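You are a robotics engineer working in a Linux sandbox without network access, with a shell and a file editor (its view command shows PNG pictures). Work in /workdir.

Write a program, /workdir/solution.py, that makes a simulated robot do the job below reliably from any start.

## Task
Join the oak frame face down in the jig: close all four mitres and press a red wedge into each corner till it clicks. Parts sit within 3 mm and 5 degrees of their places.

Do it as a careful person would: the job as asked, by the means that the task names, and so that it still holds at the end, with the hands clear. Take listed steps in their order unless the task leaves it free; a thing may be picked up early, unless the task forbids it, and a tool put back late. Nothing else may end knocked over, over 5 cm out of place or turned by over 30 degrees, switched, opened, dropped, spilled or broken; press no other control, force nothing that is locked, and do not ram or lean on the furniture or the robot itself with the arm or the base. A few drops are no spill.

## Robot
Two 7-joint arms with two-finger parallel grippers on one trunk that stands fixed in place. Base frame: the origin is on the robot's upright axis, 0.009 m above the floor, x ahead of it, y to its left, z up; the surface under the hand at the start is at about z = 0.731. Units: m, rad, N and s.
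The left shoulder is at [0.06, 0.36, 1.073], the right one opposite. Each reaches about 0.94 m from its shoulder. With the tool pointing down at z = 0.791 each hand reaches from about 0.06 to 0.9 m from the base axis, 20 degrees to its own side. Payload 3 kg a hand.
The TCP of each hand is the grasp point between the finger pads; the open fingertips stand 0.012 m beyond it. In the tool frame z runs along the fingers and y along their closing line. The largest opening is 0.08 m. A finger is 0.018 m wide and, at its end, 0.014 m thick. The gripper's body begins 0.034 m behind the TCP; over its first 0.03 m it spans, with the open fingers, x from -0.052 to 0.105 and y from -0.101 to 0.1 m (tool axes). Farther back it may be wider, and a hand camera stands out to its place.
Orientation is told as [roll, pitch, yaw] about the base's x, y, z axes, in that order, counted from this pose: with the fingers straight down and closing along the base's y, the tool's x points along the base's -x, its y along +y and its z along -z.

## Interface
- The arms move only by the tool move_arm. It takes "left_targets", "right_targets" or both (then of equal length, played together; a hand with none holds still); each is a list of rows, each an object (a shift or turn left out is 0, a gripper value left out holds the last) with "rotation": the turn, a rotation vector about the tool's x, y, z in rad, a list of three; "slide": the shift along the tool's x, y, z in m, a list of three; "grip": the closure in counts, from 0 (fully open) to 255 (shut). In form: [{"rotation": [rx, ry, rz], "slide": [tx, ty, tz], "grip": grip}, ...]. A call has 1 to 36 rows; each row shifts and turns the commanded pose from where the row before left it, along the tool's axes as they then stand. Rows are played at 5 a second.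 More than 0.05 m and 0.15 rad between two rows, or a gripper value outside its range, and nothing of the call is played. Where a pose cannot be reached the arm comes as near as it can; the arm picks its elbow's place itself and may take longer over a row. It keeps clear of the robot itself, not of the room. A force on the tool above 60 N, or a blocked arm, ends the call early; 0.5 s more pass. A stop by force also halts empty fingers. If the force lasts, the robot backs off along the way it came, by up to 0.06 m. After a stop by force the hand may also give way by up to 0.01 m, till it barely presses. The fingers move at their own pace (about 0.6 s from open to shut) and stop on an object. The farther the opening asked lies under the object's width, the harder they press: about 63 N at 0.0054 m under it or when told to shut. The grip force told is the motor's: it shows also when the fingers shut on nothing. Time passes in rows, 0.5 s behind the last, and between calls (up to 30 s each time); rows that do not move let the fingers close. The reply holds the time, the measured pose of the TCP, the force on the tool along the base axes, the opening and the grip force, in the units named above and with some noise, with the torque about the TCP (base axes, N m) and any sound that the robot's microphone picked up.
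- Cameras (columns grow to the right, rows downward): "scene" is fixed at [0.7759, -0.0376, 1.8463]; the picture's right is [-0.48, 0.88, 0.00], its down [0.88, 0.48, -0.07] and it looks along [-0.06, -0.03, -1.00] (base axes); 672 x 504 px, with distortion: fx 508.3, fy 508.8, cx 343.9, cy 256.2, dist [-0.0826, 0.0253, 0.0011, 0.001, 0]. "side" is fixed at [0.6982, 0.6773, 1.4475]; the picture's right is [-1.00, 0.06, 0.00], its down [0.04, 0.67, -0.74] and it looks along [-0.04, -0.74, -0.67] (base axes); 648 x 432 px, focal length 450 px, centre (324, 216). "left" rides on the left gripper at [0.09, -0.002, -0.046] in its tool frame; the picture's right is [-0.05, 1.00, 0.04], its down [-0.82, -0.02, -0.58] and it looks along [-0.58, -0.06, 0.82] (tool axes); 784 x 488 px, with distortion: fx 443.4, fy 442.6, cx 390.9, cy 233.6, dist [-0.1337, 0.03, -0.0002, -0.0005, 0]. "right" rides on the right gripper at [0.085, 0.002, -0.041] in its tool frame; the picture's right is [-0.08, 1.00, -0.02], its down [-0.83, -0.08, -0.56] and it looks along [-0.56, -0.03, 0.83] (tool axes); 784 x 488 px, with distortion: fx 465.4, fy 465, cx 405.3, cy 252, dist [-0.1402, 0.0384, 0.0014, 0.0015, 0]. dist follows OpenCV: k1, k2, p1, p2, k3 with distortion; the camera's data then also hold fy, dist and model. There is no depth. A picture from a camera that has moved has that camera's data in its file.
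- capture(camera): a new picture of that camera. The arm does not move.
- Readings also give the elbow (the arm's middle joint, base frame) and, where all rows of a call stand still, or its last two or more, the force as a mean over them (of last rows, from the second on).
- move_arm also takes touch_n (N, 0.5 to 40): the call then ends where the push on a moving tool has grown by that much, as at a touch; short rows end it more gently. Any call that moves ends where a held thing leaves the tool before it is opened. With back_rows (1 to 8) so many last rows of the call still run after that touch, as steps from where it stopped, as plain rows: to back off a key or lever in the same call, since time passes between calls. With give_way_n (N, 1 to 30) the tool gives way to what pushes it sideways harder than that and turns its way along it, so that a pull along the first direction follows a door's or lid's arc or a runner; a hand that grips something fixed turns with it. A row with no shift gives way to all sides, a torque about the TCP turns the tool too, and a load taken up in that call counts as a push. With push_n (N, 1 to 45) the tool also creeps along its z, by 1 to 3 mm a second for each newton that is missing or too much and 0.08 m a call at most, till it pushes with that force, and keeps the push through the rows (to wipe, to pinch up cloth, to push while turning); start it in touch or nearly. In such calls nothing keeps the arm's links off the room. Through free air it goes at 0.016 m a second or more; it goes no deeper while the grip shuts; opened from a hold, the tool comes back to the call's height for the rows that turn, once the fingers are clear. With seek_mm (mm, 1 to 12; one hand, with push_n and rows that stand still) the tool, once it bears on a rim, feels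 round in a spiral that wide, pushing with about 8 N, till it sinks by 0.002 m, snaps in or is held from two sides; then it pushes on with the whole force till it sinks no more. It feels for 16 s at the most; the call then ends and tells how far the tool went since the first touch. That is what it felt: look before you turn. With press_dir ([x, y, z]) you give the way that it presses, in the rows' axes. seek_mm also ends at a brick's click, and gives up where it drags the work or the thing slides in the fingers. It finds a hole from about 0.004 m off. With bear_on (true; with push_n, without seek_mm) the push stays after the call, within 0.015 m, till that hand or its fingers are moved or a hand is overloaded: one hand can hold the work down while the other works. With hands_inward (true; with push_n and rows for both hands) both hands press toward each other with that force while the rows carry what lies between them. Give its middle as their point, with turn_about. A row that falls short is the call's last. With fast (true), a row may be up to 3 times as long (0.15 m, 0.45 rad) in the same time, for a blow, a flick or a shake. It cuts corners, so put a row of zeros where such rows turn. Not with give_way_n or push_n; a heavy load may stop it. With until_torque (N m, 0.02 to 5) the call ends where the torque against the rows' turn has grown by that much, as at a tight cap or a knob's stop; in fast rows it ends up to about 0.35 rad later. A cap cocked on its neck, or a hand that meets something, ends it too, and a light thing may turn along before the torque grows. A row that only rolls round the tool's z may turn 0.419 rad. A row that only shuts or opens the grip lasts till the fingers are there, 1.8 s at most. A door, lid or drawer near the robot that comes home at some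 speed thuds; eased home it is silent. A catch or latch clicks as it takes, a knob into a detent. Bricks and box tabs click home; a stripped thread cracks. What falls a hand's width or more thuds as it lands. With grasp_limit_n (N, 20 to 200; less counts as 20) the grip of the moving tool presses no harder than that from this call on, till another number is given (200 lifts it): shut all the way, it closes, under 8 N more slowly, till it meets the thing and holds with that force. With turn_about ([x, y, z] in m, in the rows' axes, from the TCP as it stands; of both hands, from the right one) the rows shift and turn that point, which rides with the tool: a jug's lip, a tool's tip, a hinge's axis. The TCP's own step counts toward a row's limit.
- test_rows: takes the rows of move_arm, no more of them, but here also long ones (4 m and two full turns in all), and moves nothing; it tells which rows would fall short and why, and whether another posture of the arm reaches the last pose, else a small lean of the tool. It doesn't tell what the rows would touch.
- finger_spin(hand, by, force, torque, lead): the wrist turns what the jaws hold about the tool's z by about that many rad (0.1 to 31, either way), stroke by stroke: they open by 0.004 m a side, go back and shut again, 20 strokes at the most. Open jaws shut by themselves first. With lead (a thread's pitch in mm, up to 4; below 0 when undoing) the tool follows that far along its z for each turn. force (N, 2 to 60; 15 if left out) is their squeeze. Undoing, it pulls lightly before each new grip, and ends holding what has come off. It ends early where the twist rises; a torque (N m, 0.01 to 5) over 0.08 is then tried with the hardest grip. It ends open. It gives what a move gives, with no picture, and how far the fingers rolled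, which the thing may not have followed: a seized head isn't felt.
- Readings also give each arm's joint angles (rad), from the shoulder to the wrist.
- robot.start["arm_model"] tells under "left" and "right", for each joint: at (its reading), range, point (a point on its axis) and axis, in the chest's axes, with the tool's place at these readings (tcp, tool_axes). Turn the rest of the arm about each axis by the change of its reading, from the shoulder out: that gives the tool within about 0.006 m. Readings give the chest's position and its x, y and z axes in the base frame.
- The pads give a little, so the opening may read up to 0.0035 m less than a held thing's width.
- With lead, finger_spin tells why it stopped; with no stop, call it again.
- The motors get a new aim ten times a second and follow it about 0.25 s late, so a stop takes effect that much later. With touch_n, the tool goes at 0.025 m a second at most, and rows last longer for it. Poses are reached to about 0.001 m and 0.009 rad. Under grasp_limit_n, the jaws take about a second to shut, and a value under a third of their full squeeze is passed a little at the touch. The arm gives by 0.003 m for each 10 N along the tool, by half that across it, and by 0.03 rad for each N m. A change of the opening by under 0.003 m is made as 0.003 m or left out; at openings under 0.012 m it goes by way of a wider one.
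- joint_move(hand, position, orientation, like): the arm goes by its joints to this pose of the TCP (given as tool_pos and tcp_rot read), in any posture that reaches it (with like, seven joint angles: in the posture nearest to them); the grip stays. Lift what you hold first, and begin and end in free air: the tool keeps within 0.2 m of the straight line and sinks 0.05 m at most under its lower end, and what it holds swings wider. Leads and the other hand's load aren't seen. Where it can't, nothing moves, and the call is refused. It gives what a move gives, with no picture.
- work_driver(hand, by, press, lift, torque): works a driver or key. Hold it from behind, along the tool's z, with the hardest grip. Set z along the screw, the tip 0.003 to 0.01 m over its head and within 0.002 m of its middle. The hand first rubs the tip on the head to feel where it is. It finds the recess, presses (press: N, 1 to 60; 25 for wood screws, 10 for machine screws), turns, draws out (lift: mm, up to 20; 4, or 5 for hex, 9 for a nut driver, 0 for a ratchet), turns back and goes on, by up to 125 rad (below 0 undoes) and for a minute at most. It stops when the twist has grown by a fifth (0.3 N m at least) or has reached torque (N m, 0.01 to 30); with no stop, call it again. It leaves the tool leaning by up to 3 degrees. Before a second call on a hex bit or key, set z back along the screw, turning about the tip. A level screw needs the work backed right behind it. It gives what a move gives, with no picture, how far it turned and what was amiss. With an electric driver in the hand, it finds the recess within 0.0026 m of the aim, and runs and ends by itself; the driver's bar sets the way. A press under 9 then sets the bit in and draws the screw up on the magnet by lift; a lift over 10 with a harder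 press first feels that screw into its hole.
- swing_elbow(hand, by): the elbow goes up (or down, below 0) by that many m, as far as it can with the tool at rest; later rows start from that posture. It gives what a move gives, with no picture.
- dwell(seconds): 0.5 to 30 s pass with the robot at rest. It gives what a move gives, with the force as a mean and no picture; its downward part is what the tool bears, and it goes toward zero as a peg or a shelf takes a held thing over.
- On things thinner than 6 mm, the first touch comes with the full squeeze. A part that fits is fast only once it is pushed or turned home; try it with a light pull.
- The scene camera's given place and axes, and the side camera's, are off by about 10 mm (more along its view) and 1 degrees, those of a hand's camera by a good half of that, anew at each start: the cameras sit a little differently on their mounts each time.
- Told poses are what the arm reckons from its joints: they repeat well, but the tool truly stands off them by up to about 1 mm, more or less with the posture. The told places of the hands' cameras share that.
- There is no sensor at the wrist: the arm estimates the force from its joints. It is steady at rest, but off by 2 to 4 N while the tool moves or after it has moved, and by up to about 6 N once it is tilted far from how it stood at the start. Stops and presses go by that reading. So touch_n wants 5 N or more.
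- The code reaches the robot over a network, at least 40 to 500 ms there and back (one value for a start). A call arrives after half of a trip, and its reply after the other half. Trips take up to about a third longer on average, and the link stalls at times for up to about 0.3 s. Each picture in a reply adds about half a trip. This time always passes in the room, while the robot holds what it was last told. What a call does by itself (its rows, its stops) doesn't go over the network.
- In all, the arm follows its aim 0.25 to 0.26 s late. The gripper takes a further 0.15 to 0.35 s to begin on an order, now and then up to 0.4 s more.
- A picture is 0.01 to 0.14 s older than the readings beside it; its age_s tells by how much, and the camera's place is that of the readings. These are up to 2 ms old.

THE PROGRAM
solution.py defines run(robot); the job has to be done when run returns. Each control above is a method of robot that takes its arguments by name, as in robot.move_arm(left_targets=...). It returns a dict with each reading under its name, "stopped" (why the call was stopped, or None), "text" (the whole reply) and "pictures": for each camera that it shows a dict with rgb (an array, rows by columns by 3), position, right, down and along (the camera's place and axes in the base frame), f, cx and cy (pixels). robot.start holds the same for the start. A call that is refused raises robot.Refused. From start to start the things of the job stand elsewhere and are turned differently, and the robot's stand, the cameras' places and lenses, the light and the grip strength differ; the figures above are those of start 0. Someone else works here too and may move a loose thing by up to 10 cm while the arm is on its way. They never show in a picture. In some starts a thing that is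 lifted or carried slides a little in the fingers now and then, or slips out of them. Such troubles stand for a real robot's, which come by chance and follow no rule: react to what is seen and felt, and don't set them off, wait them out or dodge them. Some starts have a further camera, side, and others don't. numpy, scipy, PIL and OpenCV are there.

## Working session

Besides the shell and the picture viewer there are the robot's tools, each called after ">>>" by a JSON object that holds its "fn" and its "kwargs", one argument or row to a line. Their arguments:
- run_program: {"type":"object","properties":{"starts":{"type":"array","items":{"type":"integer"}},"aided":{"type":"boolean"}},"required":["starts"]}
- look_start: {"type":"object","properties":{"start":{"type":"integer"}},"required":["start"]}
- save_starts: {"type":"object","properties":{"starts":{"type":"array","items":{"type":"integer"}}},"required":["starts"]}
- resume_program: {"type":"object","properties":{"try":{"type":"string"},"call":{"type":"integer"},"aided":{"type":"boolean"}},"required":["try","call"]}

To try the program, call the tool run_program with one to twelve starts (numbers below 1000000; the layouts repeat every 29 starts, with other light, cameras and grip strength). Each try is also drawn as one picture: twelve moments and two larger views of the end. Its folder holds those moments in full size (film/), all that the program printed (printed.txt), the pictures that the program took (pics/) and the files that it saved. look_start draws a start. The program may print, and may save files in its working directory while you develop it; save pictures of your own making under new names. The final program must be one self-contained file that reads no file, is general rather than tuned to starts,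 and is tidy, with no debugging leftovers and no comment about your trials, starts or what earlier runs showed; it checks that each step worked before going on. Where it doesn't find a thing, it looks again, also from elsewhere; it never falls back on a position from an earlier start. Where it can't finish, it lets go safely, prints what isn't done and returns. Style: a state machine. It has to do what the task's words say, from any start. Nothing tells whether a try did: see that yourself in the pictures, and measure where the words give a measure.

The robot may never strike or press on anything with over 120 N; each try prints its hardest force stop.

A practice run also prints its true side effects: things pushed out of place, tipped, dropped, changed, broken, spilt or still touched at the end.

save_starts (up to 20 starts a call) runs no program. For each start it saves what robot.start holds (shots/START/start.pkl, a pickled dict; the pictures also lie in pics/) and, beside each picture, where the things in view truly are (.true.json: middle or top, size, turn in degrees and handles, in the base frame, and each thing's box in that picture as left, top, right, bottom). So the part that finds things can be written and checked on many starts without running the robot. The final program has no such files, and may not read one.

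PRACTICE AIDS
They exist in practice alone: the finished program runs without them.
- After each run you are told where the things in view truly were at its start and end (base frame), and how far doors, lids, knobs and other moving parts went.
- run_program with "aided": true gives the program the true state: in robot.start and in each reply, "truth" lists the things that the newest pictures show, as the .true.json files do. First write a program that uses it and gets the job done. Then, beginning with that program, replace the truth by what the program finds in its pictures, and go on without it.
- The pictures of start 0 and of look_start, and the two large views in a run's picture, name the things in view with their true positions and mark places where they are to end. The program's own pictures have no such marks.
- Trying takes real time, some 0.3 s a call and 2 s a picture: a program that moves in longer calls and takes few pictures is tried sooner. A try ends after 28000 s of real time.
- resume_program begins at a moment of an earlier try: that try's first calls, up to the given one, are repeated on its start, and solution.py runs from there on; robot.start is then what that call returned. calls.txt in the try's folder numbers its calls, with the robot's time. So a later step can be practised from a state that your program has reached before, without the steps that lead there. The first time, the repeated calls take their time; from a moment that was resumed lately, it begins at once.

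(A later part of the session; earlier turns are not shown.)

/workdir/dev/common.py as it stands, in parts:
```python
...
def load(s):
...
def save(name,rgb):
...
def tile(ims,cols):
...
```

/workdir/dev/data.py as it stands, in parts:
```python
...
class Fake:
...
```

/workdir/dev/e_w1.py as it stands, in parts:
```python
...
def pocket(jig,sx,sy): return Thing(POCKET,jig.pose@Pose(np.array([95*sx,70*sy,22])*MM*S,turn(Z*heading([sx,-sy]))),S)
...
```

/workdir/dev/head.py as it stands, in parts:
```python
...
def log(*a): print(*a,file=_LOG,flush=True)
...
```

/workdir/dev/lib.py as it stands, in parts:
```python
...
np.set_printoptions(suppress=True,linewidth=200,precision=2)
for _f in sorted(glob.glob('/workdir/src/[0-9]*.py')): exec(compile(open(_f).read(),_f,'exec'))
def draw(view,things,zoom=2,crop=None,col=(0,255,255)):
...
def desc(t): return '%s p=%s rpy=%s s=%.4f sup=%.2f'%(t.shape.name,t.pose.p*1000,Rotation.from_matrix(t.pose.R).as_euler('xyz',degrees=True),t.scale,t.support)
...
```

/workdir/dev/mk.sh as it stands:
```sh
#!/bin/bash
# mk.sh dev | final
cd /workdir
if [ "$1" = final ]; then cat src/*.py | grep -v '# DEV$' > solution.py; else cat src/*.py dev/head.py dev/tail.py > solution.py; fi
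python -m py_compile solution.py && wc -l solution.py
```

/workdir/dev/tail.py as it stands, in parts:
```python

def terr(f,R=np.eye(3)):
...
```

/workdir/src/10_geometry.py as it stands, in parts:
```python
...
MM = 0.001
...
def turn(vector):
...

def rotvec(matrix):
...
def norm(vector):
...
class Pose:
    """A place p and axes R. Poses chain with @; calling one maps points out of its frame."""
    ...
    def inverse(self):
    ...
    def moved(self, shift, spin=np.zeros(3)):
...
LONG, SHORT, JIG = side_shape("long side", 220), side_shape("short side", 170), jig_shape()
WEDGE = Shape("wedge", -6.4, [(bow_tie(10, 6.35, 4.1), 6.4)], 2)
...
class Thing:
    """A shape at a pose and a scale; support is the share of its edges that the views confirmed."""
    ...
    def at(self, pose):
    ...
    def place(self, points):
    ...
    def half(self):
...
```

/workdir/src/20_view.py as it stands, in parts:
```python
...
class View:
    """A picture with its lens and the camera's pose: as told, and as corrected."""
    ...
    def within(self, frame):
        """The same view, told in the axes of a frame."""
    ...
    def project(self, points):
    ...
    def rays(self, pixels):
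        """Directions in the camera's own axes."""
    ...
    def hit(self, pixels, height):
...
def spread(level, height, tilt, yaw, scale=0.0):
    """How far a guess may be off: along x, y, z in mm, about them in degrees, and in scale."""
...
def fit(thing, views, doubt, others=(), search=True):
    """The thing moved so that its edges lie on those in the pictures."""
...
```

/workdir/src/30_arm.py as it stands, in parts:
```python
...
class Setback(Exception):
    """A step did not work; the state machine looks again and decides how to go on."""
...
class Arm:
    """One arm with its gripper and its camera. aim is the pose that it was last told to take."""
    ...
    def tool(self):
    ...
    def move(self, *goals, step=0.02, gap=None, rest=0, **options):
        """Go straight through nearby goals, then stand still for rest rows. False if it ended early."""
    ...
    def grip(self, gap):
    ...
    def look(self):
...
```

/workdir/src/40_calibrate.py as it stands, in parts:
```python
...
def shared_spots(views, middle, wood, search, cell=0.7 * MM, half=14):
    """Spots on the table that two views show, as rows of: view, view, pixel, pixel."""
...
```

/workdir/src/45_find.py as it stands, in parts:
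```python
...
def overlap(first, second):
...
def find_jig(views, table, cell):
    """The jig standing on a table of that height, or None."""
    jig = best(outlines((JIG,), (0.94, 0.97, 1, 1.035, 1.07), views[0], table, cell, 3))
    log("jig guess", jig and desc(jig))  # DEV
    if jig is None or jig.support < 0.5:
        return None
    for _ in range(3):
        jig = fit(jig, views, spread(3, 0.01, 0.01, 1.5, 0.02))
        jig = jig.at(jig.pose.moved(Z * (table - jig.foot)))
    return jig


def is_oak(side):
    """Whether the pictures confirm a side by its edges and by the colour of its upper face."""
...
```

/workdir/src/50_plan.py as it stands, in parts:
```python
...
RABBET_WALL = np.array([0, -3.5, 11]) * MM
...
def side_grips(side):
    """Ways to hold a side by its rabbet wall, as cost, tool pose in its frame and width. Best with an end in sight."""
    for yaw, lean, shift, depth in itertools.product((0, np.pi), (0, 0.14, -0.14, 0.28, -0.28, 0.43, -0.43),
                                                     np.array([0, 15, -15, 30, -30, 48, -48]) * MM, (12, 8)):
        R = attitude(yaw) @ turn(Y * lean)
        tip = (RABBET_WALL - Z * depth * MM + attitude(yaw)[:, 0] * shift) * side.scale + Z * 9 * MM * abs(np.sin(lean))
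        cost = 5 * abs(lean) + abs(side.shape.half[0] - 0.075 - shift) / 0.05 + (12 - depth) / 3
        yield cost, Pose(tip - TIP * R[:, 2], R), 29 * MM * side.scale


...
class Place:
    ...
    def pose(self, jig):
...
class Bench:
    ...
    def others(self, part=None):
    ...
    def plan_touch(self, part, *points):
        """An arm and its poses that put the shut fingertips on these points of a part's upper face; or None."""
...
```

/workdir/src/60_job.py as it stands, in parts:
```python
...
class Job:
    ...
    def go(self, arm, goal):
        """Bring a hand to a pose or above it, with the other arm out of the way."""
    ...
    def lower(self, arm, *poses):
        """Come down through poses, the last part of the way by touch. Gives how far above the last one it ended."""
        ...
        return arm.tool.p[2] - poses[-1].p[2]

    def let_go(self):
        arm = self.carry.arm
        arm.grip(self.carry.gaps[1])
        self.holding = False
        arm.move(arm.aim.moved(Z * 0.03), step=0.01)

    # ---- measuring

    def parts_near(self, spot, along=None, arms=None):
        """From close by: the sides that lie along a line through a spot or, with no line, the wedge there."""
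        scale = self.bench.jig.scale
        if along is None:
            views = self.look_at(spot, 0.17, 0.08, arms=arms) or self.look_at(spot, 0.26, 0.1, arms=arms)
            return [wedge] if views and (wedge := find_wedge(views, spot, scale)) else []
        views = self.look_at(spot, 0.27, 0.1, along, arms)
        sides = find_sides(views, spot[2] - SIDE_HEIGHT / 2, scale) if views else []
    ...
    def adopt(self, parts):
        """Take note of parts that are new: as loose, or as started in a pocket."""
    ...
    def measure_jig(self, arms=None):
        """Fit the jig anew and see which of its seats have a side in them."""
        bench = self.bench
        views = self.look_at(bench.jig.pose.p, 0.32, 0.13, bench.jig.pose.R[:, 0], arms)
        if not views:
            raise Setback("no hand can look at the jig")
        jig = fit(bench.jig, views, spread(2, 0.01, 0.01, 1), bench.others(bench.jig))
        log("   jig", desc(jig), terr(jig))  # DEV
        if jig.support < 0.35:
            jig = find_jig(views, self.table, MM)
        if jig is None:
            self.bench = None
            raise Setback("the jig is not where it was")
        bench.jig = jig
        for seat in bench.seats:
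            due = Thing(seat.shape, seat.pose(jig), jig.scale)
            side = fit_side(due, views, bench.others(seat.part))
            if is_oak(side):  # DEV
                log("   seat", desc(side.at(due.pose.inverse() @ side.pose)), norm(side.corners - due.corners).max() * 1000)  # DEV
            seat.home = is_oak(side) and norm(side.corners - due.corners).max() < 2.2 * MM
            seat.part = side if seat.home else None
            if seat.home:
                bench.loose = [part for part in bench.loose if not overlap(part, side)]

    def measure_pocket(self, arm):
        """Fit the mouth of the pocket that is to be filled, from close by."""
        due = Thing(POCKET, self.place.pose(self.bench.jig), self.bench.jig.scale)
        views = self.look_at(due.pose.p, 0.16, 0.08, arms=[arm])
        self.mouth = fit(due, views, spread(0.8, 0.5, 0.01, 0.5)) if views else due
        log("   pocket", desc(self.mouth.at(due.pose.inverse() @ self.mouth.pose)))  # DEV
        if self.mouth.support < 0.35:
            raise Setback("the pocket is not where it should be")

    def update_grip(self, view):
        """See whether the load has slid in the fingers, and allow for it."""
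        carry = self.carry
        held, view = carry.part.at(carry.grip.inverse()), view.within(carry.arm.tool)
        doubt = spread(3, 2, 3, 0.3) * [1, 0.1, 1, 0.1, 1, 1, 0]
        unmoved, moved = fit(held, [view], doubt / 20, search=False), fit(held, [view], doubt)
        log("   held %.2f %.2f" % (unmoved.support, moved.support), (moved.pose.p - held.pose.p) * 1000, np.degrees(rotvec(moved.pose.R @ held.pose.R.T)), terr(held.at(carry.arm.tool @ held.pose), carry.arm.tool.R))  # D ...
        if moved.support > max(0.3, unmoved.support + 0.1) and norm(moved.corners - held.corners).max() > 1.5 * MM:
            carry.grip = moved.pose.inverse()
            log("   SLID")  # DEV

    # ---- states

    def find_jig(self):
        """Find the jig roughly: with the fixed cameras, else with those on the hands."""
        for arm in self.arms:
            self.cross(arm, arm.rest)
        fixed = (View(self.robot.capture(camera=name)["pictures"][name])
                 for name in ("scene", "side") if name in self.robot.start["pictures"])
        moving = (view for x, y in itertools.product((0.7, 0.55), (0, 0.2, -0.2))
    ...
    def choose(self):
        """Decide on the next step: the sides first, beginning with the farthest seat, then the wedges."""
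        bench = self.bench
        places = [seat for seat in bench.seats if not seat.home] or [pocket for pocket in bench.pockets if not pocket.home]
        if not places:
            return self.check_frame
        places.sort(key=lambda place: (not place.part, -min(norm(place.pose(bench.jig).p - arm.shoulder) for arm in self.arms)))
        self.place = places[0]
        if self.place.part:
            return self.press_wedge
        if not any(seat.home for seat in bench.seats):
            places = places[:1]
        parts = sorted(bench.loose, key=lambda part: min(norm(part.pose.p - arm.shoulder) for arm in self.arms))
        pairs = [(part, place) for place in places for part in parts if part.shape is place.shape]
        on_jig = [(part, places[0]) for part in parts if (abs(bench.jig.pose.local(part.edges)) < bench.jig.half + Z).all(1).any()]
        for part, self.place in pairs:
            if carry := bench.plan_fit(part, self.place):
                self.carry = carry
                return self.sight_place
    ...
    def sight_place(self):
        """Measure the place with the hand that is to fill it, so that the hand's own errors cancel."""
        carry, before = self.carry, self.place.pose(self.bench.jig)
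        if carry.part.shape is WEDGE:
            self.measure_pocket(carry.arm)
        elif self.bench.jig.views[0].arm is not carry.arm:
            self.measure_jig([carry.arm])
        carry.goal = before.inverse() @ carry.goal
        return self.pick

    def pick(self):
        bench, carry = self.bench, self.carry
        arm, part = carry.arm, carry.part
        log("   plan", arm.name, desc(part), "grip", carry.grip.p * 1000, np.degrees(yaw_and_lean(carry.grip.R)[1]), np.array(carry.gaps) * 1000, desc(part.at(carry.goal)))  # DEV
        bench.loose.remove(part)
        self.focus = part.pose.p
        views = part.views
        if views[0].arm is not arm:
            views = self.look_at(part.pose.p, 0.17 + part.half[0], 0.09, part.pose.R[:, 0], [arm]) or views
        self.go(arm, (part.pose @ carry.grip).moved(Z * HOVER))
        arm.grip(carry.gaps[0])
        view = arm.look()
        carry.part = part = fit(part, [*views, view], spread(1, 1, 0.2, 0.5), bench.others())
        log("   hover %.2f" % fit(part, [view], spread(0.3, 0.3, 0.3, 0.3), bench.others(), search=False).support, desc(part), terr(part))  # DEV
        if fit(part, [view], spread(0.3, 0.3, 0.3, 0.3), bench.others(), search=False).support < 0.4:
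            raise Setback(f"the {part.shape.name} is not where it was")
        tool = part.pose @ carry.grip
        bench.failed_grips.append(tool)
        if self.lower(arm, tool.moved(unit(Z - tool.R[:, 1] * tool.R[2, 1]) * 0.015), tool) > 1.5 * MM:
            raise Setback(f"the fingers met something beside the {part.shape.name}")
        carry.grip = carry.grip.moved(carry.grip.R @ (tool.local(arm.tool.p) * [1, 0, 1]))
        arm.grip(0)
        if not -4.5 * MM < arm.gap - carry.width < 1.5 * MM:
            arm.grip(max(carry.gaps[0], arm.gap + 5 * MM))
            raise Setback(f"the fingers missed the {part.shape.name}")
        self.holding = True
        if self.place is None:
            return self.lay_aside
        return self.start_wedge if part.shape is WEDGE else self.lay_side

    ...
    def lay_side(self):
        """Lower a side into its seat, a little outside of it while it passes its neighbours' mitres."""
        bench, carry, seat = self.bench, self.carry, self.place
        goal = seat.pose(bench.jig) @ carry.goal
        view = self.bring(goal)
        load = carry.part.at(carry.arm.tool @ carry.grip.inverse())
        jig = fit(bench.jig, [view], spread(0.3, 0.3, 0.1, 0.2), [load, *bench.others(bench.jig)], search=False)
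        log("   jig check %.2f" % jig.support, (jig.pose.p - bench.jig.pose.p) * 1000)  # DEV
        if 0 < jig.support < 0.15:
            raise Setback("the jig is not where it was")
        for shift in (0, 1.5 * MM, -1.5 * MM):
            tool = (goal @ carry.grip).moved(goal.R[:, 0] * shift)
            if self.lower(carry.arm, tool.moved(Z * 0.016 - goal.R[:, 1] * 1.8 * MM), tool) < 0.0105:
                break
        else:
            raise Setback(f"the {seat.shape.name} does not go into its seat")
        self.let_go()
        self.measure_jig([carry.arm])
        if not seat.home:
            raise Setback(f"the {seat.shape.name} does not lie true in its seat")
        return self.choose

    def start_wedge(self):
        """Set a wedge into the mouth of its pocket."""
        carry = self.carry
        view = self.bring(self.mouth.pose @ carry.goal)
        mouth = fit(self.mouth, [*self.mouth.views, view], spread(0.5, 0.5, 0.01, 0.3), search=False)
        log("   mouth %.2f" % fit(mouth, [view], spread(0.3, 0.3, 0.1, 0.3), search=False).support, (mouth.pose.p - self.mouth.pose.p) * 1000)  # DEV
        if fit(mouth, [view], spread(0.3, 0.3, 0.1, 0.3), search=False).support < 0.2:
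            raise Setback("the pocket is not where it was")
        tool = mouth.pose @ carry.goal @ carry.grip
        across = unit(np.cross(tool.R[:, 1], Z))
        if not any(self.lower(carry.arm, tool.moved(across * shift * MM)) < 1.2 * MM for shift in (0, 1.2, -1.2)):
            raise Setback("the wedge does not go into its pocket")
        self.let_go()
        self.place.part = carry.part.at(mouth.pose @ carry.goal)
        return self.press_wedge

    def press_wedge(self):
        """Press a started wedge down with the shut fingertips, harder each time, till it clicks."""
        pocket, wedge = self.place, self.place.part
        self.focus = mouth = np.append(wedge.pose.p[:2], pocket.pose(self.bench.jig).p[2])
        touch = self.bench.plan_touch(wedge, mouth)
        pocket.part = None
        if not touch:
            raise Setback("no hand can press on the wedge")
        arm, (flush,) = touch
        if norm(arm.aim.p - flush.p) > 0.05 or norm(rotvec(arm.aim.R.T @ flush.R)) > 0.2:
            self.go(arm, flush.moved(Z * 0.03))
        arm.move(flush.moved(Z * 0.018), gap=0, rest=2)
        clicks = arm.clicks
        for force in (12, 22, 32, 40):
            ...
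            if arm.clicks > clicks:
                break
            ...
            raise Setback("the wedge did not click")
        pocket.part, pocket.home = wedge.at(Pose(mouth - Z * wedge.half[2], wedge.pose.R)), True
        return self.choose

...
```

View /workdir/view/p.png

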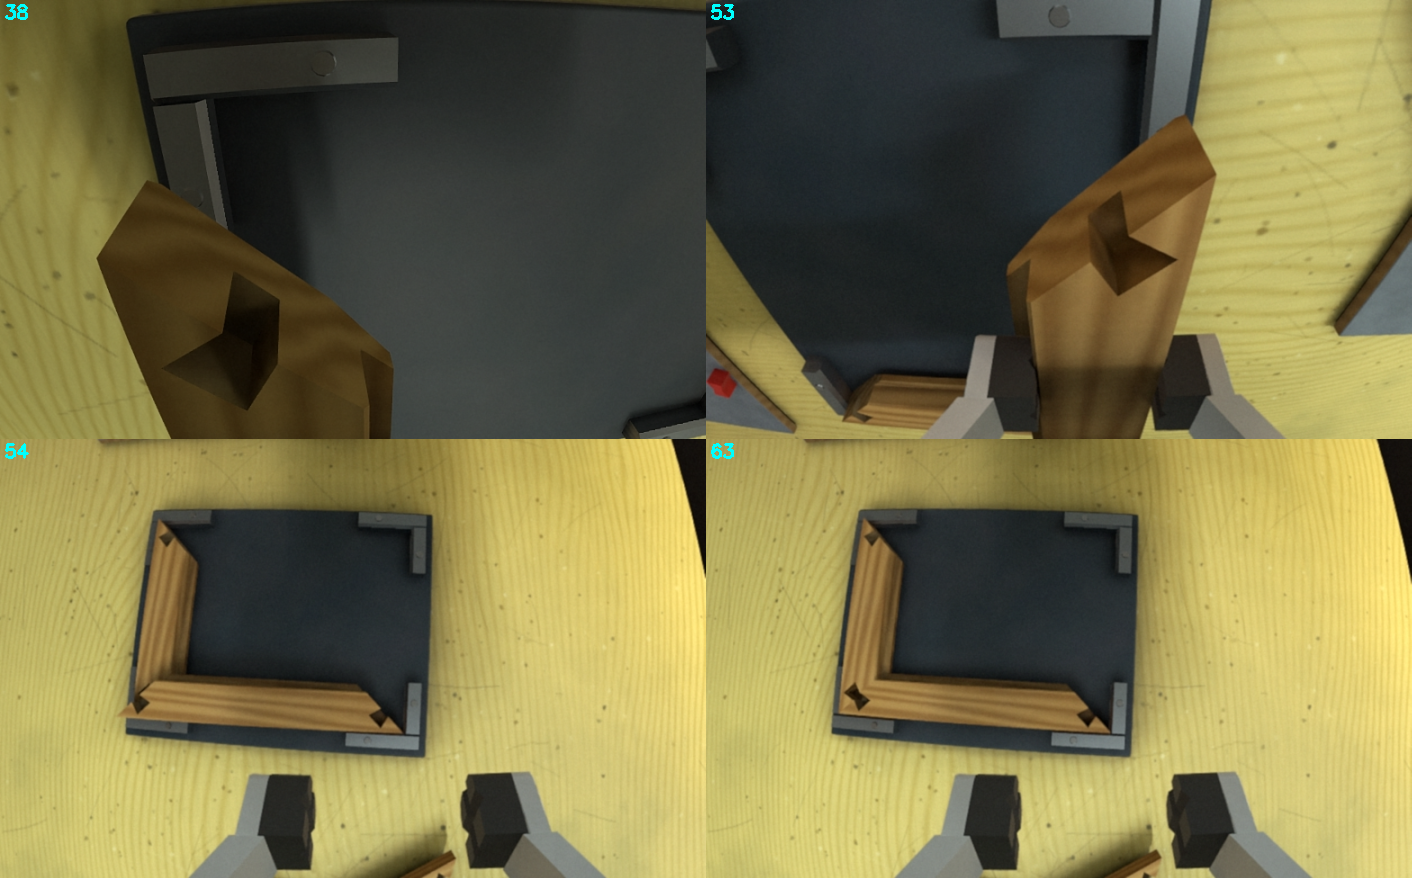

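```bash
cd /workdir/dev && cat >> data.py <<'E'
import lib
lib.log=lambda *a:None
def runviews(run):
    d=pickle.load(open(glob.glob(f'/workdir/runs/{run}*/log.pkl')[0],'rb')); r=Fake(load(0)); V=[]; A={h:Arm(r,h) for h in('left','right')}
    for p in d['pics']:
        h=p['cam']
        if h not in A: V.append(View(p['pic'])); continue
        a=A[h]; a.reply=p['read']; a.correction=Pose(*d[h][:2]); a.wood=d[h][3]; a.table=d[h][2]; a.move=lambda **k:0; r.capture=lambda camera:{'pictures':{h:p['pic']}}
        v=a.look(); v.tool=a.tool; v.truth=p['truth']; v.n=p['n']; V.append(v)
    return V
E
cat > q2.py <<'E'
from data import *
V=runviews('013')
print([ (i,v.arm.name[0]) for i,v in enumerate(V[:22]) if v.arm]); print([t for t in V[0].truth if 'jig' in t['name']])
J=Thing(JIG,Pose([.611,-.0405,.7622],turn(Z*np.radians(176.5))),.9355)
def tablez(a,b):
    sp=shared_spots([a,b],np.array([.61,-.04,.749]),a.arm.wood,8)
    def e(z): return a.hit(sp[:,2:4],z)-b.hit(sp[:,4:6],z)
    z=least_squares(lambda x:e(x[0]).ravel(),[.749],loss='cauchy',f_scale=.0003).x[0]
    return len(sp),z*1000,np.median(e(z),0)[:2]*1000
for i in (39,41,48,50,54,56,63):
    f=fit(J,V[i:i+2],spread(2,3,.5,1,.02)); print(i,V[i].arm.name,desc(f),tablez(*V[i:i+2]))
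for h in('left','right'):
    views=[v for v in V[1:19] if v.arm and v.arm.name==h][:9]
    mid=np.array([.446,-.03+(.1 if h=='left' else -.1),.749])
    sp=shared_spots(views,mid,views[0].arm.wood,5)
    places,axes=np.array([v.told.p for v in views]),np.array([v.told.R for v in views])
    def on(x,i,r):
        st=(places+axes@x[:3])[i]; r=np.einsum('nij,nj->ni',(axes@turn(x[3:6]))[i],r*[1,1,1+x[7]]); return (st+r*(x[6]-st[:,2:])/r[:,2:])[:,:2]
    P=[(sp[:,k].astype(int),views[0].rays(sp[:,2+2*k:4+2*k])) for k in(0,1)]
    for m in (0,1):
        r=least_squares(lambda x:(on(x*([1]*7+[m]),*P[0])-on(x*([1]*7+[m]),*P[1])).ravel(),np.r_[np.zeros(6),.749,0],loss='cauchy',f_scale=.0004,x_scale=.01)
        print(h,len(views),r.x*1000,np.median(abs(r.fun))*1000)
E
python q2.py
```

```text
[(1, 'l'), (2, 'l'), (3, 'l'), (4, 'l'), (5, 'l'), (6, 'l'), (7, 'l'), (8, 'l'), (9, 'l'), (10, 'r'), (11, 'r'), (12, 'r'), (13, 'r'), (14, 'r'), (15, 'r'), (16, 'r'), (17, 'r'), (18, 'r'), (19, 'r'), (20, 'r'), (21, 'r')]Traceback (most recent call last):
  File "/workdir/dev/q2.py", line 3, in <module>
    print([ (i,v.arm.name[0]) for i,v in enumerate(V[:22]) if v.arm]); print([t for t in V[0].truth if 'jig' in t['name']])
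                                                                                         ^^^^^^^^^^
AttributeError: 'View' object has no attribute 'truth'
```

```bash
cd /workdir/dev && sed -i 's/V\[0\].truth/V[39].truth/; s/^print(\[ (i,v.arm.name\[0\]).*if v.arm\]); //' q2.py && python q2.py
```

```text
[{'name': 'frame jig', 'centre': [0.611, -0.04, 0.761], 'size': [0.244, 0.197, 0.024], 'yaw': -4.0, 'tilt': 0, 'foot_top_z': [0.749, 0.773]}]
39 right jig p=[611.01 -40.39 761.26] rpy=[ -0.01  -0.03 176.51] s=0.9384 sup=0.83 (40, np.float64(748.009294802134), array([0.01, 0.02]))
41 right jig p=[611.15 -40.53 761.13] rpy=[ -0.01  -0.02 176.5 ] s=0.9388 sup=0.83 (40, np.float64(747.7445772863904), array([-0.02, -0.01]))
48 right jig p=[610.92 -40.41 761.17] rpy=[  0.01   0.04 176.51] s=0.9390 sup=0.82 (40, np.float64(748.0649261337797), array([0.03, 0.1 ]))
50 left jig p=[610.78 -40.24 763.64] rpy=[  0.16   0.08 176.41] s=0.9380 sup=0.74 (40, np.float64(751.0144449715274), array([-0.06, -0.11]))
54 left jig p=[610.89 -40.32 763.35] rpy=[  0.22   0.17 176.42] s=0.9386 sup=0.67 (40, np.float64(750.9537084023452), array([-0.08, -0.08]))
56 left jig p=[610.66 -40.17 762.74] rpy=[  0.22   0.19 176.46] s=0.9404 sup=0.67 (40, np.float64(749.7608175678232), array([-0.15, -0.49]))
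63 left jig p=[610.82 -40.23 763.63] rpy=[  0.16   0.12 176.43] s=0.9380 sup=0.73 (40, np.float64(750.7681509187371), array([-0.06, -0.17]))
left 9 [ -1.8   -2.68  -7.54  -7.56   5.99   1.52 749.71   0.  ] 0.16299089317561855
left 9 [ -1.82  -2.62  -7.52  -7.33   6.04   1.1  749.79  -3.35] 0.1631013703644324
right 9 [  1.7   -4.43   0.98   5.1   12.06  -4.56 748.5    0.  ] 0.19590987189952586
right 9 [  1.65  -4.47   0.92   4.79  12.13  -3.77 748.39   6.13] 0.19043763821349757
```

```bash
cd /workdir && cat > dev/ed.py <<'E'
def sub(f,a,b,n=1):
    f='/workdir/src/'+f+'.py'; s=open(f).read(); assert s.count(a)>=1,(f,a); open(f,'w').write(s.replace(a,b,n))
def between(f,a,z,b):
    f='/workdir/src/'+f+'.py'; s=open(f).read(); i=s.index(a); j=s.index(z,i+1); open(f,'w').write(s[:i]+b+s[j:])
E
cd dev && python - <<'E'
from ed import *
f='60_job'
sub(f,'spread(2, 0.01, 0.01, 1), bench.others(bench.jig))','spread(2, 2, 0.05, 1), bench.others(bench.jig))')
between(f,'            seat.home = is_oak(side)','    def measure_pocket','''            offsets = side.corners - due.corners
            seat.home = is_oak(side) and norm(offsets).max() < 2 * MM
            stuck = is_oak(side) and norm(offsets[:, :2]).max() < 3 * MM and 1.5 * MM < offsets[:, 2].max() < 0.0115
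            seat.part = due if seat.home else side if stuck else None
            if seat.part:
                bench.loose = [part for part in bench.loose if not overlap(part, side)]

''')
between(f,'        held, view = carry.part','    # ---- states','''        held, view = carry.part.at(carry.grip.inverse()), view.within(carry.arm.tool)
        seen = fit(held, [view], spread(3, 2, 3, 0.3) * [1, 0.1, 1, 0.1, 1, 1, 0])
        slid = held.at(held.pose.moved((seen.pose.p - held.pose.p) * (X + Z), rotvec(seen.pose.R @ held.pose.R.T) * Y))
        log("   held %.2f" % seen.support, (seen.pose.p - held.pose.p) * 1000, np.degrees(rotvec(seen.pose.R @ held.pose.R.T)), terr(held.at(carry.arm.tool @ held.pose), carry.arm.tool.R))  # DEV
        if seen.support > 0.3 and norm(slid.corners - held.corners).max() > 1.2 * MM:
            carry.grip = slid.pose.inverse()
            log("   SLID")  # DEV

''')
between(f,'        for shift in (0, 1.5 * MM, -1.5 * MM):','    def start_wedge','''        arm, tool = carry.arm, goal @ carry.grip
        way = np.array([(0, -4, 17.5), (0, 0.4, 16), (0, 0.4, 7), (0, 0, 0)]) * MM * jig.scale
        if not any(self.lower(arm, *(tool.moved(goal.R @ (offset + X * shift * MM)) for offset in way)) < 0.012
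                   for shift in (0, 1.5, -1.5)):
            raise Setback(f"the {seat.shape.name} does not go into its seat")
        arm.grip(carry.width + 4 * MM)
        self.holding = False
        push = -goal.R[:, 1] * (X + Y) * ((arm.gap - carry.width) / 2 + 0.5 * MM)
        arm.move(tool, tool.moved(push), step=2.5 * MM, touch_n=8)
        log("   pushed", (arm.tool.p - tool.p) @ goal.R * 1000)  # DEV
        arm.move(tool.moved(Z * (arm.aim.p[2] - tool.p[2] + 2 * MM)), tool.moved(Z * 0.045), step=0.008, gap=carry.gaps[1])
        self.measure_jig([arm])
        if not seat.part:
            raise Setback(f"the {seat.shape.name} does not lie true in its seat")
        return self.choose

    def press_side(self):
        """Press down the high end of a side that has stuck in its seat."""
        seat, side = self.place, self.place.part
        ends = side.place(RABBET_WALL - Y * 5 * MM + np.outer((-0.6, 0.6), X) * side.shape.half)
        self.focus = side.pose.p
        self.press(side, max(ends, key=lambda end: end[2]), [15])
        self.measure_jig()
        if not seat.home:
            seat.part = None
            self.adopt(self.parts_near(side.pose.p, side.pose.R[:, 0]))
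            self.setbacks += 1
        return self.survey

''')
between(f,'        touch = self.bench.plan_touch(wedge, mouth)','        pocket.part, pocket.home =','''        pocket.part = None
        if not self.press(wedge, mouth, (12, 22, 32, 40)):
            raise Setback("the wedge did not click")
''')
sub(f,'''    # ---- measuring
''','''    def press(self, part, point, forces):
        """Press on a part with the shut fingertips, with one force after another till it clicks. True if it did."""
        touch = self.bench.plan_touch(part, point)
        if not touch:
            raise Setback(f"no hand can press on the {part.shape.name}")
        arm, (pose,) = touch
        if norm(arm.aim.p - pose.p) > 0.05 or norm(rotvec(arm.aim.R.T @ pose.R)) > 0.2:
            self.go(arm, pose.moved(Z * 0.03))
        arm.move(pose.moved(Z * 0.018), gap=0, rest=2)
        clicks = arm.clicks
        for force in forces:
            arm.move(pose.moved(-Z * 0.022), step=1.5 * MM, touch_n=force)
            log("   press", force, (arm.tool.p - pose.p) * 1000, arm.clicks - clicks)  # DEV
            if arm.clicks > clicks:
                break
        arm.move(pose.moved(Z * 0.03), step=0.01)
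        return arm.clicks > clicks

    # ---- measuring
''')
sub(f,'''            return self.press_wedge
        if not any''','''            return self.press_wedge if self.place.shape is WEDGE else self.press_side
        if not any''')
sub(f,'''            self.measure_jig([carry.arm])
        carry.goal = before.inverse() @ carry.goal
        return self.pick''','''            self.measure_jig([carry.arm])
        carry.goal = before.inverse() @ carry.goal
        return self.pick if carry.part in self.bench.loose and not self.place.part else self.choose''')
sub(f,'[*views, view], spread(1, 1, 0.2, 0.5), bench','[*views, view], spread(1, 1.5, 0.1, 0.5, 0.3 * MM / part.half[0]), bench')
sub('50_plan','* MM, (12, 8))','* MM, (11, 7.5))')
sub('50_plan','(12 - depth) / 3','(11 - depth) / 3')
sub('45_find','''    return jig


def is_oak''','''    return fit(jig, views, spread(1, 2, 0.05, 0.5, 0.01), search=False) if len(views) > 1 else jig


def is_oak''')
E
./mk.sh dev
```

```text
1418 solution.py
```

>>> {"fn": "run_program", "kwargs": {
  "starts": [4,5,17,21],
  "aided": true
}}

```text
start 4: the program ran to its end; ended at 580 s after 461 calls; force stops 0; side effects: none; picture: runs/014_start4/film.png
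truly, at the start (base frame, m): frame jig middle [0.611, -0.04, 0.761], turned -4.0 degrees; long oak side middle [0.515, 0.294, 0.769], turned 1.0 degrees; short oak side middle [0.698, -0.287, 0.769], turned -171.0 degrees; long oak side middle [0.557, 0.203, 0.769], turned 29.0 degrees; short oak side middle [0.753, -0.391, 0.769], turned 6.0 degrees; red corner wedge middle [0.555, -0.223, 0.765], turned 153.0 degrees; red corner wedge middle [0.707, -0.234, 0.765], turned -64.0 degrees; red corner wedge middle [0.56, -0.354, 0.765], turned -142.0 degrees; red corner wedge middle [0.541, -0.444, 0.765], turned -137.0 degrees; long side board middle [0.555, 0.277, 0.754], turned -98.0 degrees; short side board middle [0.658, -0.342, 0.754], turned -92.0 degrees
truly, at the end (base frame, m): frame jig middle [0.611, -0.04, 0.761], turned -4.0 degrees; long oak side middle [0.615, 0.023, 0.772], turned 176.0 degrees; short oak side middle [0.697, -0.045, 0.772], turned 86.0 degrees; long oak side middle [0.607, -0.103, 0.772], turned -4.0 degrees; short oak side middle [0.524, -0.034, 0.772], turned -94.0 degrees; red corner wedge middle [0.526, 0.032, 0.777], turned 176.0 degrees; red corner wedge middle [0.518, -0.1, 0.777], turned -93.0 degrees; red corner wedge middle [0.696, -0.111, 0.777], turned 177.0 degrees; red corner wedge middle [0.704, 0.02, 0.777], turned -93.0 degrees
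The frame is joined and all four wedges are home.
calls 461 pics 87 t=580 real 459 cpu 28

start 5: the program ran to its end; ended at 650 s after 483 calls; force stops 0; side effects: none; picture: runs/014_start5/film.png
truly, at the start (base frame, m): frame jig middle [0.614, -0.003, 0.745], turned -83.0 degrees; long oak side middle [0.633, -0.281, 0.753], turned -171.0 degrees; short oak side middle [0.653, 0.298, 0.753], turned -166.0 degrees; long oak side middle [0.678, 0.221, 0.753], turned 4.0 degrees; short oak side middle [0.76, -0.412, 0.75], turned -43.0 degrees; red corner wedge middle [0.577, 0.359, 0.749], turned -107.0 degrees; red corner wedge middle [0.717, 0.374, 0.749], turned -166.0 degrees; red corner wedge middle [0.587, 0.239, 0.749], turned -28.0 degrees; red corner wedge middle [0.623, 0.351, 0.749], turned 134.0 degrees; short side board middle [0.644, 0.272, 0.738], turned -87.0 degrees; long side board middle [0.685, -0.292, 0.738], turned -58.0 degrees
truly, at the end (base frame, m): frame jig middle [0.614, -0.003, 0.745], turned -83.0 degrees; long oak side middle [0.679, 0.005, 0.757], turned 97.0 degrees; short oak side middle [0.625, -0.092, 0.757], turned 7.0 degrees; long oak side middle [0.549, -0.01, 0.757], turned -83.0 degrees; short oak side middle [0.603, 0.087, 0.757], turned -173.0 degrees; red corner wedge middle [0.693, -0.087, 0.762], turned -173.0 degrees; red corner wedge middle [0.535, 0.082, 0.762], turned -172.0 degrees; red corner wedge middle [0.671, 0.097, 0.762], turned 97.0 degrees; red corner wedge middle [0.557, -0.103, 0.762], turned -83.0 degrees
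choose: no long side is in sight and within reach
The frame is joined and all four wedges are home.
calls 483 pics 96 t=650 real 516 cpu 31

start 17: the program ran to its end; ended at 637 s after 448 calls; force stops 0; side effects: none; picture: runs/014_start17/film.png
truly, at the start (base frame, m): frame jig middle [0.631, -0.041, 0.761], turned -164.0 degrees; long oak side middle [0.547, 0.261, 0.768], turned 82.0 degrees; short oak side middle [0.766, -0.21, 0.769], turned -17.0 degrees; long oak side middle [0.63, 0.238, 0.768], turned 67.0 degrees; short oak side middle [0.742, -0.325, 0.769], turned -170.0 degrees; red corner wedge middle [0.634, -0.231, 0.764], turned 60.0 degrees; red corner wedge middle [0.717, -0.408, 0.764], turned -85.0 degrees; red corner wedge middle [0.639, -0.406, 0.764], turned -111.0 degrees; red corner wedge middle [0.778, -0.374, 0.764], turned -163.0 degrees; long side board middle [0.585, 0.248, 0.752], turned -37.0 degrees; short side board middle [0.72, -0.305, 0.753], turned -68.0 degrees
truly, at the end (base frame, m): frame jig middle [0.631, -0.041, 0.761], turned -164.0 degrees; long oak side middle [0.611, 0.026, 0.774], turned -164.0 degrees; short oak side middle [0.539, -0.068, 0.774], turned -74.0 degrees; long oak side middle [0.65, -0.108, 0.774], turned 16.0 degrees; short oak side middle [0.722, -0.014, 0.774], turned 106.0 degrees; red corner wedge middle [0.705, 0.056, 0.779], turned -74.0 degrees; red corner wedge middle [0.516, 0.002, 0.779], turned 17.0 degrees; red corner wedge middle [0.746, -0.083, 0.779], turned -163.0 degrees; red corner wedge middle [0.557, -0.138, 0.779], turned -74.0 degrees
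lay_side: the jig is not where it was
The frame is joined and all four wedges are home.
calls 448 pics 85 t=637 real 489 cpu 28

start 21: the program ran to its end; ended at 739 s after 481 calls; force stops 0; side effects: none; picture: runs/014_start21/film.png
truly, at the start (base frame, m): frame jig middle [0.672, -0.06, 0.747], turned 12.0 degrees; long oak side middle [0.569, 0.238, 0.754], turned -5.0 degrees; short oak side middle [0.766, -0.388, 0.754], turned 18.0 degrees; long oak side middle [0.667, 0.16, 0.754], turned -8.0 degrees; short oak side middle [0.719, -0.278, 0.754], turned 1.0 degrees; red corner wedge middle [0.644, -0.352, 0.75], turned -73.0 degrees; red corner wedge middle [0.715, -0.446, 0.75], turned -54.0 degrees; red corner wedge middle [0.647, -0.457, 0.75], turned 7.0 degrees; red corner wedge middle [0.609, -0.391, 0.75], turned -106.0 degrees; short side board middle [0.683, -0.377, 0.739], turned -101.0 degrees; long side board middle [0.683, 0.202, 0.739], turned -99.0 degrees
truly, at the end (base frame, m): frame jig middle [0.673, -0.06, 0.747], turned 12.0 degrees; long oak side middle [0.66, 0.003, 0.759], turned -168.0 degrees; short oak side middle [0.587, -0.079, 0.759], turned -78.0 degrees; long oak side middle [0.687, -0.124, 0.759], turned 12.0 degrees; short oak side middle [0.76, -0.042, 0.759], turned 102.0 degrees; red corner wedge middle [0.598, -0.145, 0.763], turned -78.0 degrees; red corner wedge middle [0.569, -0.013, 0.763], turned 12.0 degrees; red corner wedge middle [0.777, -0.107, 0.763], turned 12.0 degrees; red corner wedge middle [0.749, 0.025, 0.763], turned -78.0 degrees
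start_wedge: the right arm stopped on its way
The frame is joined and all four wedges are home.
calls 481 pics 89 t=739 real 534 cpu 28
```

```bash
cd /workdir && cat > dev/stat.py <<'E'
import sys,glob,re,numpy as np
np.set_printoptions(suppress=True,linewidth=200,precision=2)
D={}
def nums(s): return [float(x) for x in re.findall(r'-?\d+\.?\d*(?:e-?\d+)?',s)]
for f in sum((sorted(glob.glob('/workdir/runs/%s*/log.txt'%a)) for a in sys.argv[1:]),[]):
    st='';sh=''
    for l in open(f):
        if l.startswith('=='): st=l.split()[1]
        if l.startswith('   plan'): sh='wedge' if 'wedge' in l else 'side'
        m=re.search(r'(move|join) (r|l) .* E \[(.*?)\]',l)
        if m: D.setdefault('elbow '+m[2],[]).append(nums(m[3]))
        if not l.startswith('   '): continue
        k=l.split()[0]; n=nums(l)
        if k=='lowered': D.setdefault('lowered %s %s'%(st,sh),[]).append(n)
        elif k=='held': D.setdefault('held '+sh,[]).append(n[:7])
        elif k=='hover': D.setdefault('hover '+sh,[]).append([n[0],n[8]]+n[9:12])
        elif k=='seat': D.setdefault('seat',[]).append(n[:6]+n[7:9])
        elif k=='pocket': D.setdefault(k,[]).append(n[:3]+[n[5],n[7]])
        elif k in('pushed','mouth','press'): D.setdefault(k,[]).append(n)
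        elif l.startswith('   jig check'): D.setdefault('jigcheck',[]).append(n)
        elif k=='jig': D.setdefault('jig',[]).append(n[7:11])
for k,v in D.items():
    w=min(map(len,v)); v=np.array([x[:w] for x in v]); print(k,len(v),' | '.join('%.2g %.2g %.2g'%tuple(np.percentile(c,[0,50,100]).round(2)) if abs(c).max()<50 else '%.0f %.0f'%(c.min(),c.max()) for c in v.T))
E
python dev/stat.py 014; grep -B3 '!!' runs/014_start{17,21}/log.txt -h | cut -c1-330;  grep -v '^  #' runs/014_start5/log.txt | grep -B12 -A12 '!!' | cut -c1-130 | grep -v ^wedge
```

```text
elbow l 640 -117 368 | 145 354 | 1131 1399
elbow r 876 -117 367 | -361 -131 | 1105 1399
jig 45 0.56 0.74 0.85 | -1.3 -0.4 0.5 | -1.2 -0.3 1.2 | -1.5 0.3 1.6
hover side 17 0.48 0.66 0.74 | 0.47 0.68 0.81 | -0.8 -0.2 0.4 | -1 -0.3 0.9 | -0.2 0.6 1.4
lowered pick side 17 -1.1 -0.17 0.43 | -0.47 -0.05 0.34 | -0.43 0.17 0.63 | -0.24 -0.02 0.2 | -0.18 -0.1 0.13 | -0.34 0.01 0.35
held side 18 0.39 0.6 0.72 | -1 -0.05 0.84 | -0.64 0.03 0.47 | -1.5 -0.19 1.5 | -0.33 0.08 0.49 | -1.8 -0.18 2.1 | -0.36 -0.09 0.7
jigcheck 17 0.1 0.46 0.57 | -0.23 0.02 0.44 | -0.27 0.02 0.46 | -0.24 0.02 0.38
lowered lay_side side 16 -1 0.06 0.7 | -0.57 0.08 0.82 | 0.07 0.61 3.4 | -0.12 0.08 0.54 | -0.58 -0.06 0.23 | -0.22 -0.05 0.21
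pushed 16 -0.62 0.06 0.58 | -2 -1.6 -1.1 | -0.75 0.2 0.79
seat 106 -0.35 0.18 0.69 | -0.7 -0.14 0.6 | -0.93 0.5 3 | -5.4 -0.02 0.1 | -2.1 0.01 0.35 | -0.2 0.03 0.46 | 0.42 0.65 0.82 | 0.23 0.75 7.9
lowered recover side 1 -0.2 -0.2 -0.2 | 0.13 0.13 0.13 | 0.3 0.3 0.3 | -0.23 -0.23 -0.23 | 0.01 0.01 0.01 | 0.19 0.19 0.19
pocket 17 -0.52 -0.08 0.84 | -0.62 -0.06 0.46 | -0.34 0.23 0.74 | -0.46 0.2 0.98 | 0.55 0.75 0.84
hover wedge 18 0.65 0.72 0.79 | 0.6 0.71 0.79 | -0.6 0.05 0.6 | -0.7 -0.15 0.6 | -0.9 -0 0.4
lowered pick wedge 18 -0.44 0.08 0.58 | -0.42 -0.14 0.79 | -0.18 0.26 0.7 | -0.17 0.04 0.19 | -0.24 0 0.25 | -0.32 -0.06 0.29
held wedge 17 0 0 0.6 | -0.96 0 0.09 | -0.05 0 0.14 | -0.38 0 0.3 | -0.09 0 0.02 | -0.75 0 0.55 | -0.02 0 0.08
mouth 16 0.68 0.7 0.82 | -0.12 -0.02 0.21 | -0.1 0 0.13 | -0.21 0.12 1.1
lowered start_wedge wedge 16 -0.34 0.05 0.3 | -0.46 -0.02 0.34 | -0.91 -0.32 0 | -0.22 -0.04 0.32 | -0.25 0.01 0.21 | -0.29 -0.02 0.16
press 30 12 12 22 | -0.23 0.51 1.2 | -0.84 -0.03 0.79 | -5.7 0.86 2.2 | 0 1 1
lowered lay_aside wedge 1 -0.15 -0.15 -0.15 | -0.47 -0.47 -0.47 | 0.2 0.2 0.2 | -0.02 -0.02 -0.02 | 0 0 0 | -0.33 -0.33 -0.33
  #195 capture left -> pic 44
   held 0.65 [0.35 0.38 0.38] [ 0.06 -0.01 -0.09] err [ 0.1 -0.6 -0.8  0.2]
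   jig check 0.10 [ 0.02 -0.08  0.05]
!! the jig is not where it was
--
== start_wedge
  #328 t=501.8 move r 3  p [ 644.1 -352.2  813.3] r [-0.23  0.   62.4 ] F [-1.5, 0.0, -1.5] E [ 287. -355. 1307.] gap 18.1 60N  
  #329 t=504.0 join r 0  p [ 700.7 -254.   818.9] r [ 0.    0.4  24.41] F [-0.4, 1.7, -1.2] E [ 314. -317. 1274.] gap 0.0 44N stopped (right hand): the held thing left the tool; the commanded pose is now the measured one 
!! the right arm stopped on its way
   lowered [ 0.02 -0.06 -0.01] [-0.13  0.1   0.06]
== lay_side
   held 0.54 [-0.32 -0.12 -0.11] [-0.12 -0.26 -0.32] err [ 0.5  0.2 -0.4 -0.2]
   jig check 0.27 [ 0.44 -0.12 -0.12]
   lowered [0.64 0.11 0.28] [ 0.02 -0.04 -0.13]
   pushed [-0.39 -1.42  0.58]
   jig jig p=[612.77  -2.7  746.73] rpy=[ 0.05 -0.07 97.  ] s=0.9744 sup=0.56 err [-1.2 -0.7  0.7  0. ]
   seat long side p=[ 0.35 -0.62 -0.64] rpy=[-3.82  0.06  0.19] s=0.9744 sup=0.49 2.3616725179016558
   seat long side p=[ 0.48 -0.46 -0.93] rpy=[ 0.05 -0.07 -0.01] s=0.9744 sup=0.53 1.259396730930479
   seat short side p=[0.13 0.03 0.07] rpy=[0.07 0.05 0.24] s=0.9744 sup=0.47 0.42702804700899455
   seat short side p=[0.61 0.32 1.62] rpy=[-0.07 -0.05  0.04] s=0.9744 sup=0.42 1.8703074078889246
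== choose
!! no long side is in sight and within reach
== recover
   jig jig p=[612.84  -2.89 746.94] rpy=[ 0.07 -0.04 97.  ] s=0.9744 sup=0.58 err [-1.2 -0.9  0.9  0. ]
   seat long side p=[ 0.28 -0.47 -0.  ] rpy=[-3.14  0.13  0.22] s=0.9744 sup=0.47 1.917914780488087
   seat long side p=[ 0.41 -0.21  0.04] rpy=[ 0.07 -0.04  0.06] s=0.9744 sup=0.53 0.539935702928797
   seat short side p=[0.25 0.38 1.01] rpy=[0.04 0.07 0.13] s=0.9744 sup=0.57 1.1517360053115895
   seat short side p=[0.66 0.6  2.52] rpy=[-0.04 -0.07  0.08] s=0.9744 sup=0.49 2.8071853268490474
== survey
   adopt wedge p=[622.55 350.63 749.13] rpy=[  0.     0.   179.49] s=0.9744 sup=0.59 err [-0.5 -0.4  0.1  0.5]
   adopt wedge p=[587.05 238.65 749.36] rpy=[-0.   0.  16.8] s=0.9744 sup=0.58 err [ 0.  -0.4  0.4 -0.2]
```

View /workdir/runs/014_start21/film.png

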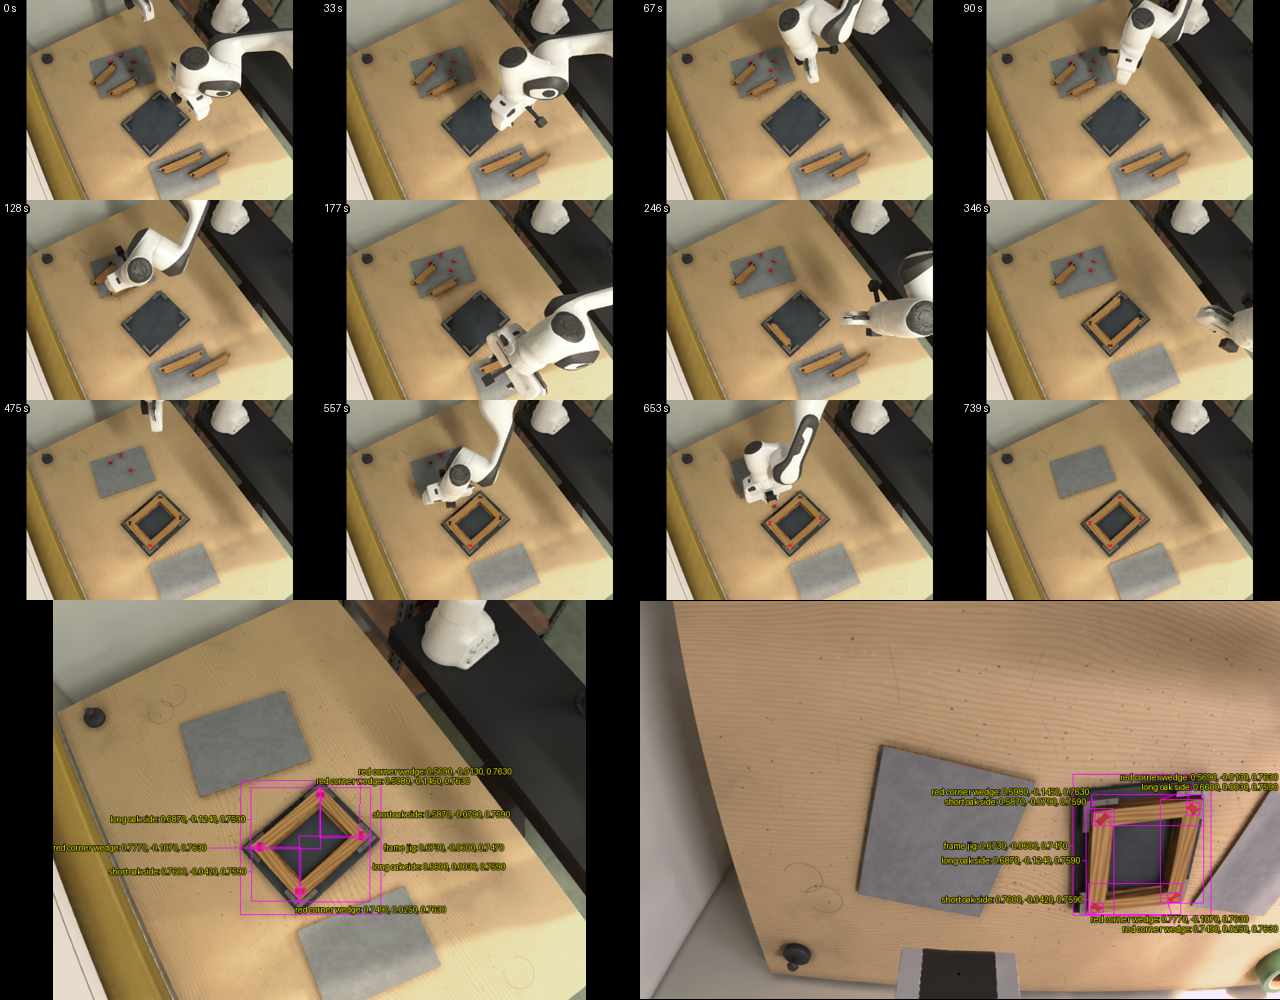

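```bash
cd /workdir; grep -v '^  #' runs/014_start*/log.txt | grep -B9 -A7 'press_side' | cut -c9-150 | grep -v "jig" | head -24; cd dev; cat > q3.py <<'E'
from data import *
import re
ims=[]
for s in (4,5,17,21):
    V=runviews('014_start%d'%s); L=open('../runs/014_start%d/log.txt'%s).read().split('\n'); st=''; k=0
    for i,l in enumerate(L):
        if l.startswith('=='): st=l
        if l.startswith('   held') and 'wedge' in st:
            v=V[int(L[i-1].split()[-1])]; k+=1
            if k>3: continue
            im=v.rgb*(0.6+0.4*v.open[...,None]); c=int(v.project(v.tool.p)[0])
            ims.append(im[150:,c-150:c+150].astype(np.uint8))
    if s==17: j=cv2.resize(V[44].rgb.astype(np.uint8),(300,187))
save('p',tile(ims[:11]+[j],4))
E
python q3.py
```

```text
_start21/log.txt:   seat long side p=[ 0.46 -0.24  1.03] rpy=[ 0.02 -0.01  0.  ] s=0.9617 sup=0.56 1.167849394355031
_start21/log.txt:   seat long side p=[0.24 0.47 3.03] rpy=[-2.87 -2.07  0.46] s=0.9617 sup=0.53 7.916841937001106
_start21/log.txt:   seat short side p=[-0.22  0.06  0.36] rpy=[-0.01 -0.02  0.09] s=0.9617 sup=0.56 0.4727345473485073
_start21/log.txt:   seat short side p=[ 0.   -0.03  0.84] rpy=[ 0.01  0.02 -0.04] s=0.9617 sup=0.57 0.8673120516205748
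_start21/log.txt:== survey
_start21/log.txt:wedge 0.5528889416582388 0.45936275895842393
_start21/log.txt:   adopt wedge p=[ 719.89 -179.38  740.88] rpy=[ 90.     0.   169.64] s=0.9617 sup=0.55 err [ -0.1   0.6  -0.1 -44.4]
_start21/log.txt:== choose
_start21/log.txt:== press_side
_start21/log.txt:   press 15 [ 0.69  0.25 -5.72] 0
_start21/log.txt:   seat long side p=[ 0.5  -0.27  0.85] rpy=[ 0.02 -0.01  0.04] s=0.9617 sup=0.55 1.033512772821402
_start21/log.txt:   seat long side p=[-0.06 -0.26  0.38] rpy=[-2.88  0.01 -0.04] s=0.9617 sup=0.54 1.5084916080652007
_start21/log.txt:   seat short side p=[-0.18  0.04  0.46] rpy=[-0.01 -0.02  0.04] s=0.9617 sup=0.55 0.5274748466232762
_start21/log.txt:   seat short side p=[ 0.   -0.05  0.71] rpy=[ 0.01  0.01 -0.02] s=0.9617 sup=0.51 0.7248690623025351
_start21/log.txt:== survey

_start4/log.txt:== lay_side
_start4/log.txt:   held 0.71 [ 0.29  0.11 -0.46] [ 0.15 -0.13  0.2 ] err [-0.3 -0.8  0.3  0.2]
_start4/log.txt:   lowered [-0.54 -0.47  2.79] [ 0.1  -0.58  0.02]
_start4/log.txt:   pushed [-0.13 -2.05  0.39]
_start4/log.txt:   seat long side p=[-0.06 -0.18  0.55] rpy=[-0.04 -0.    0.06] s=0.9413 sup=0.76 0.637739890240092
_start4/log.txt:   seat short side p=[0.01 0.18 1.32] rpy=[-2.96 -0.15  0.17] s=0.9413 sup=0.65 2.584301233193812
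_start4/log.txt:== choose
_start4/log.txt:== press_side
```

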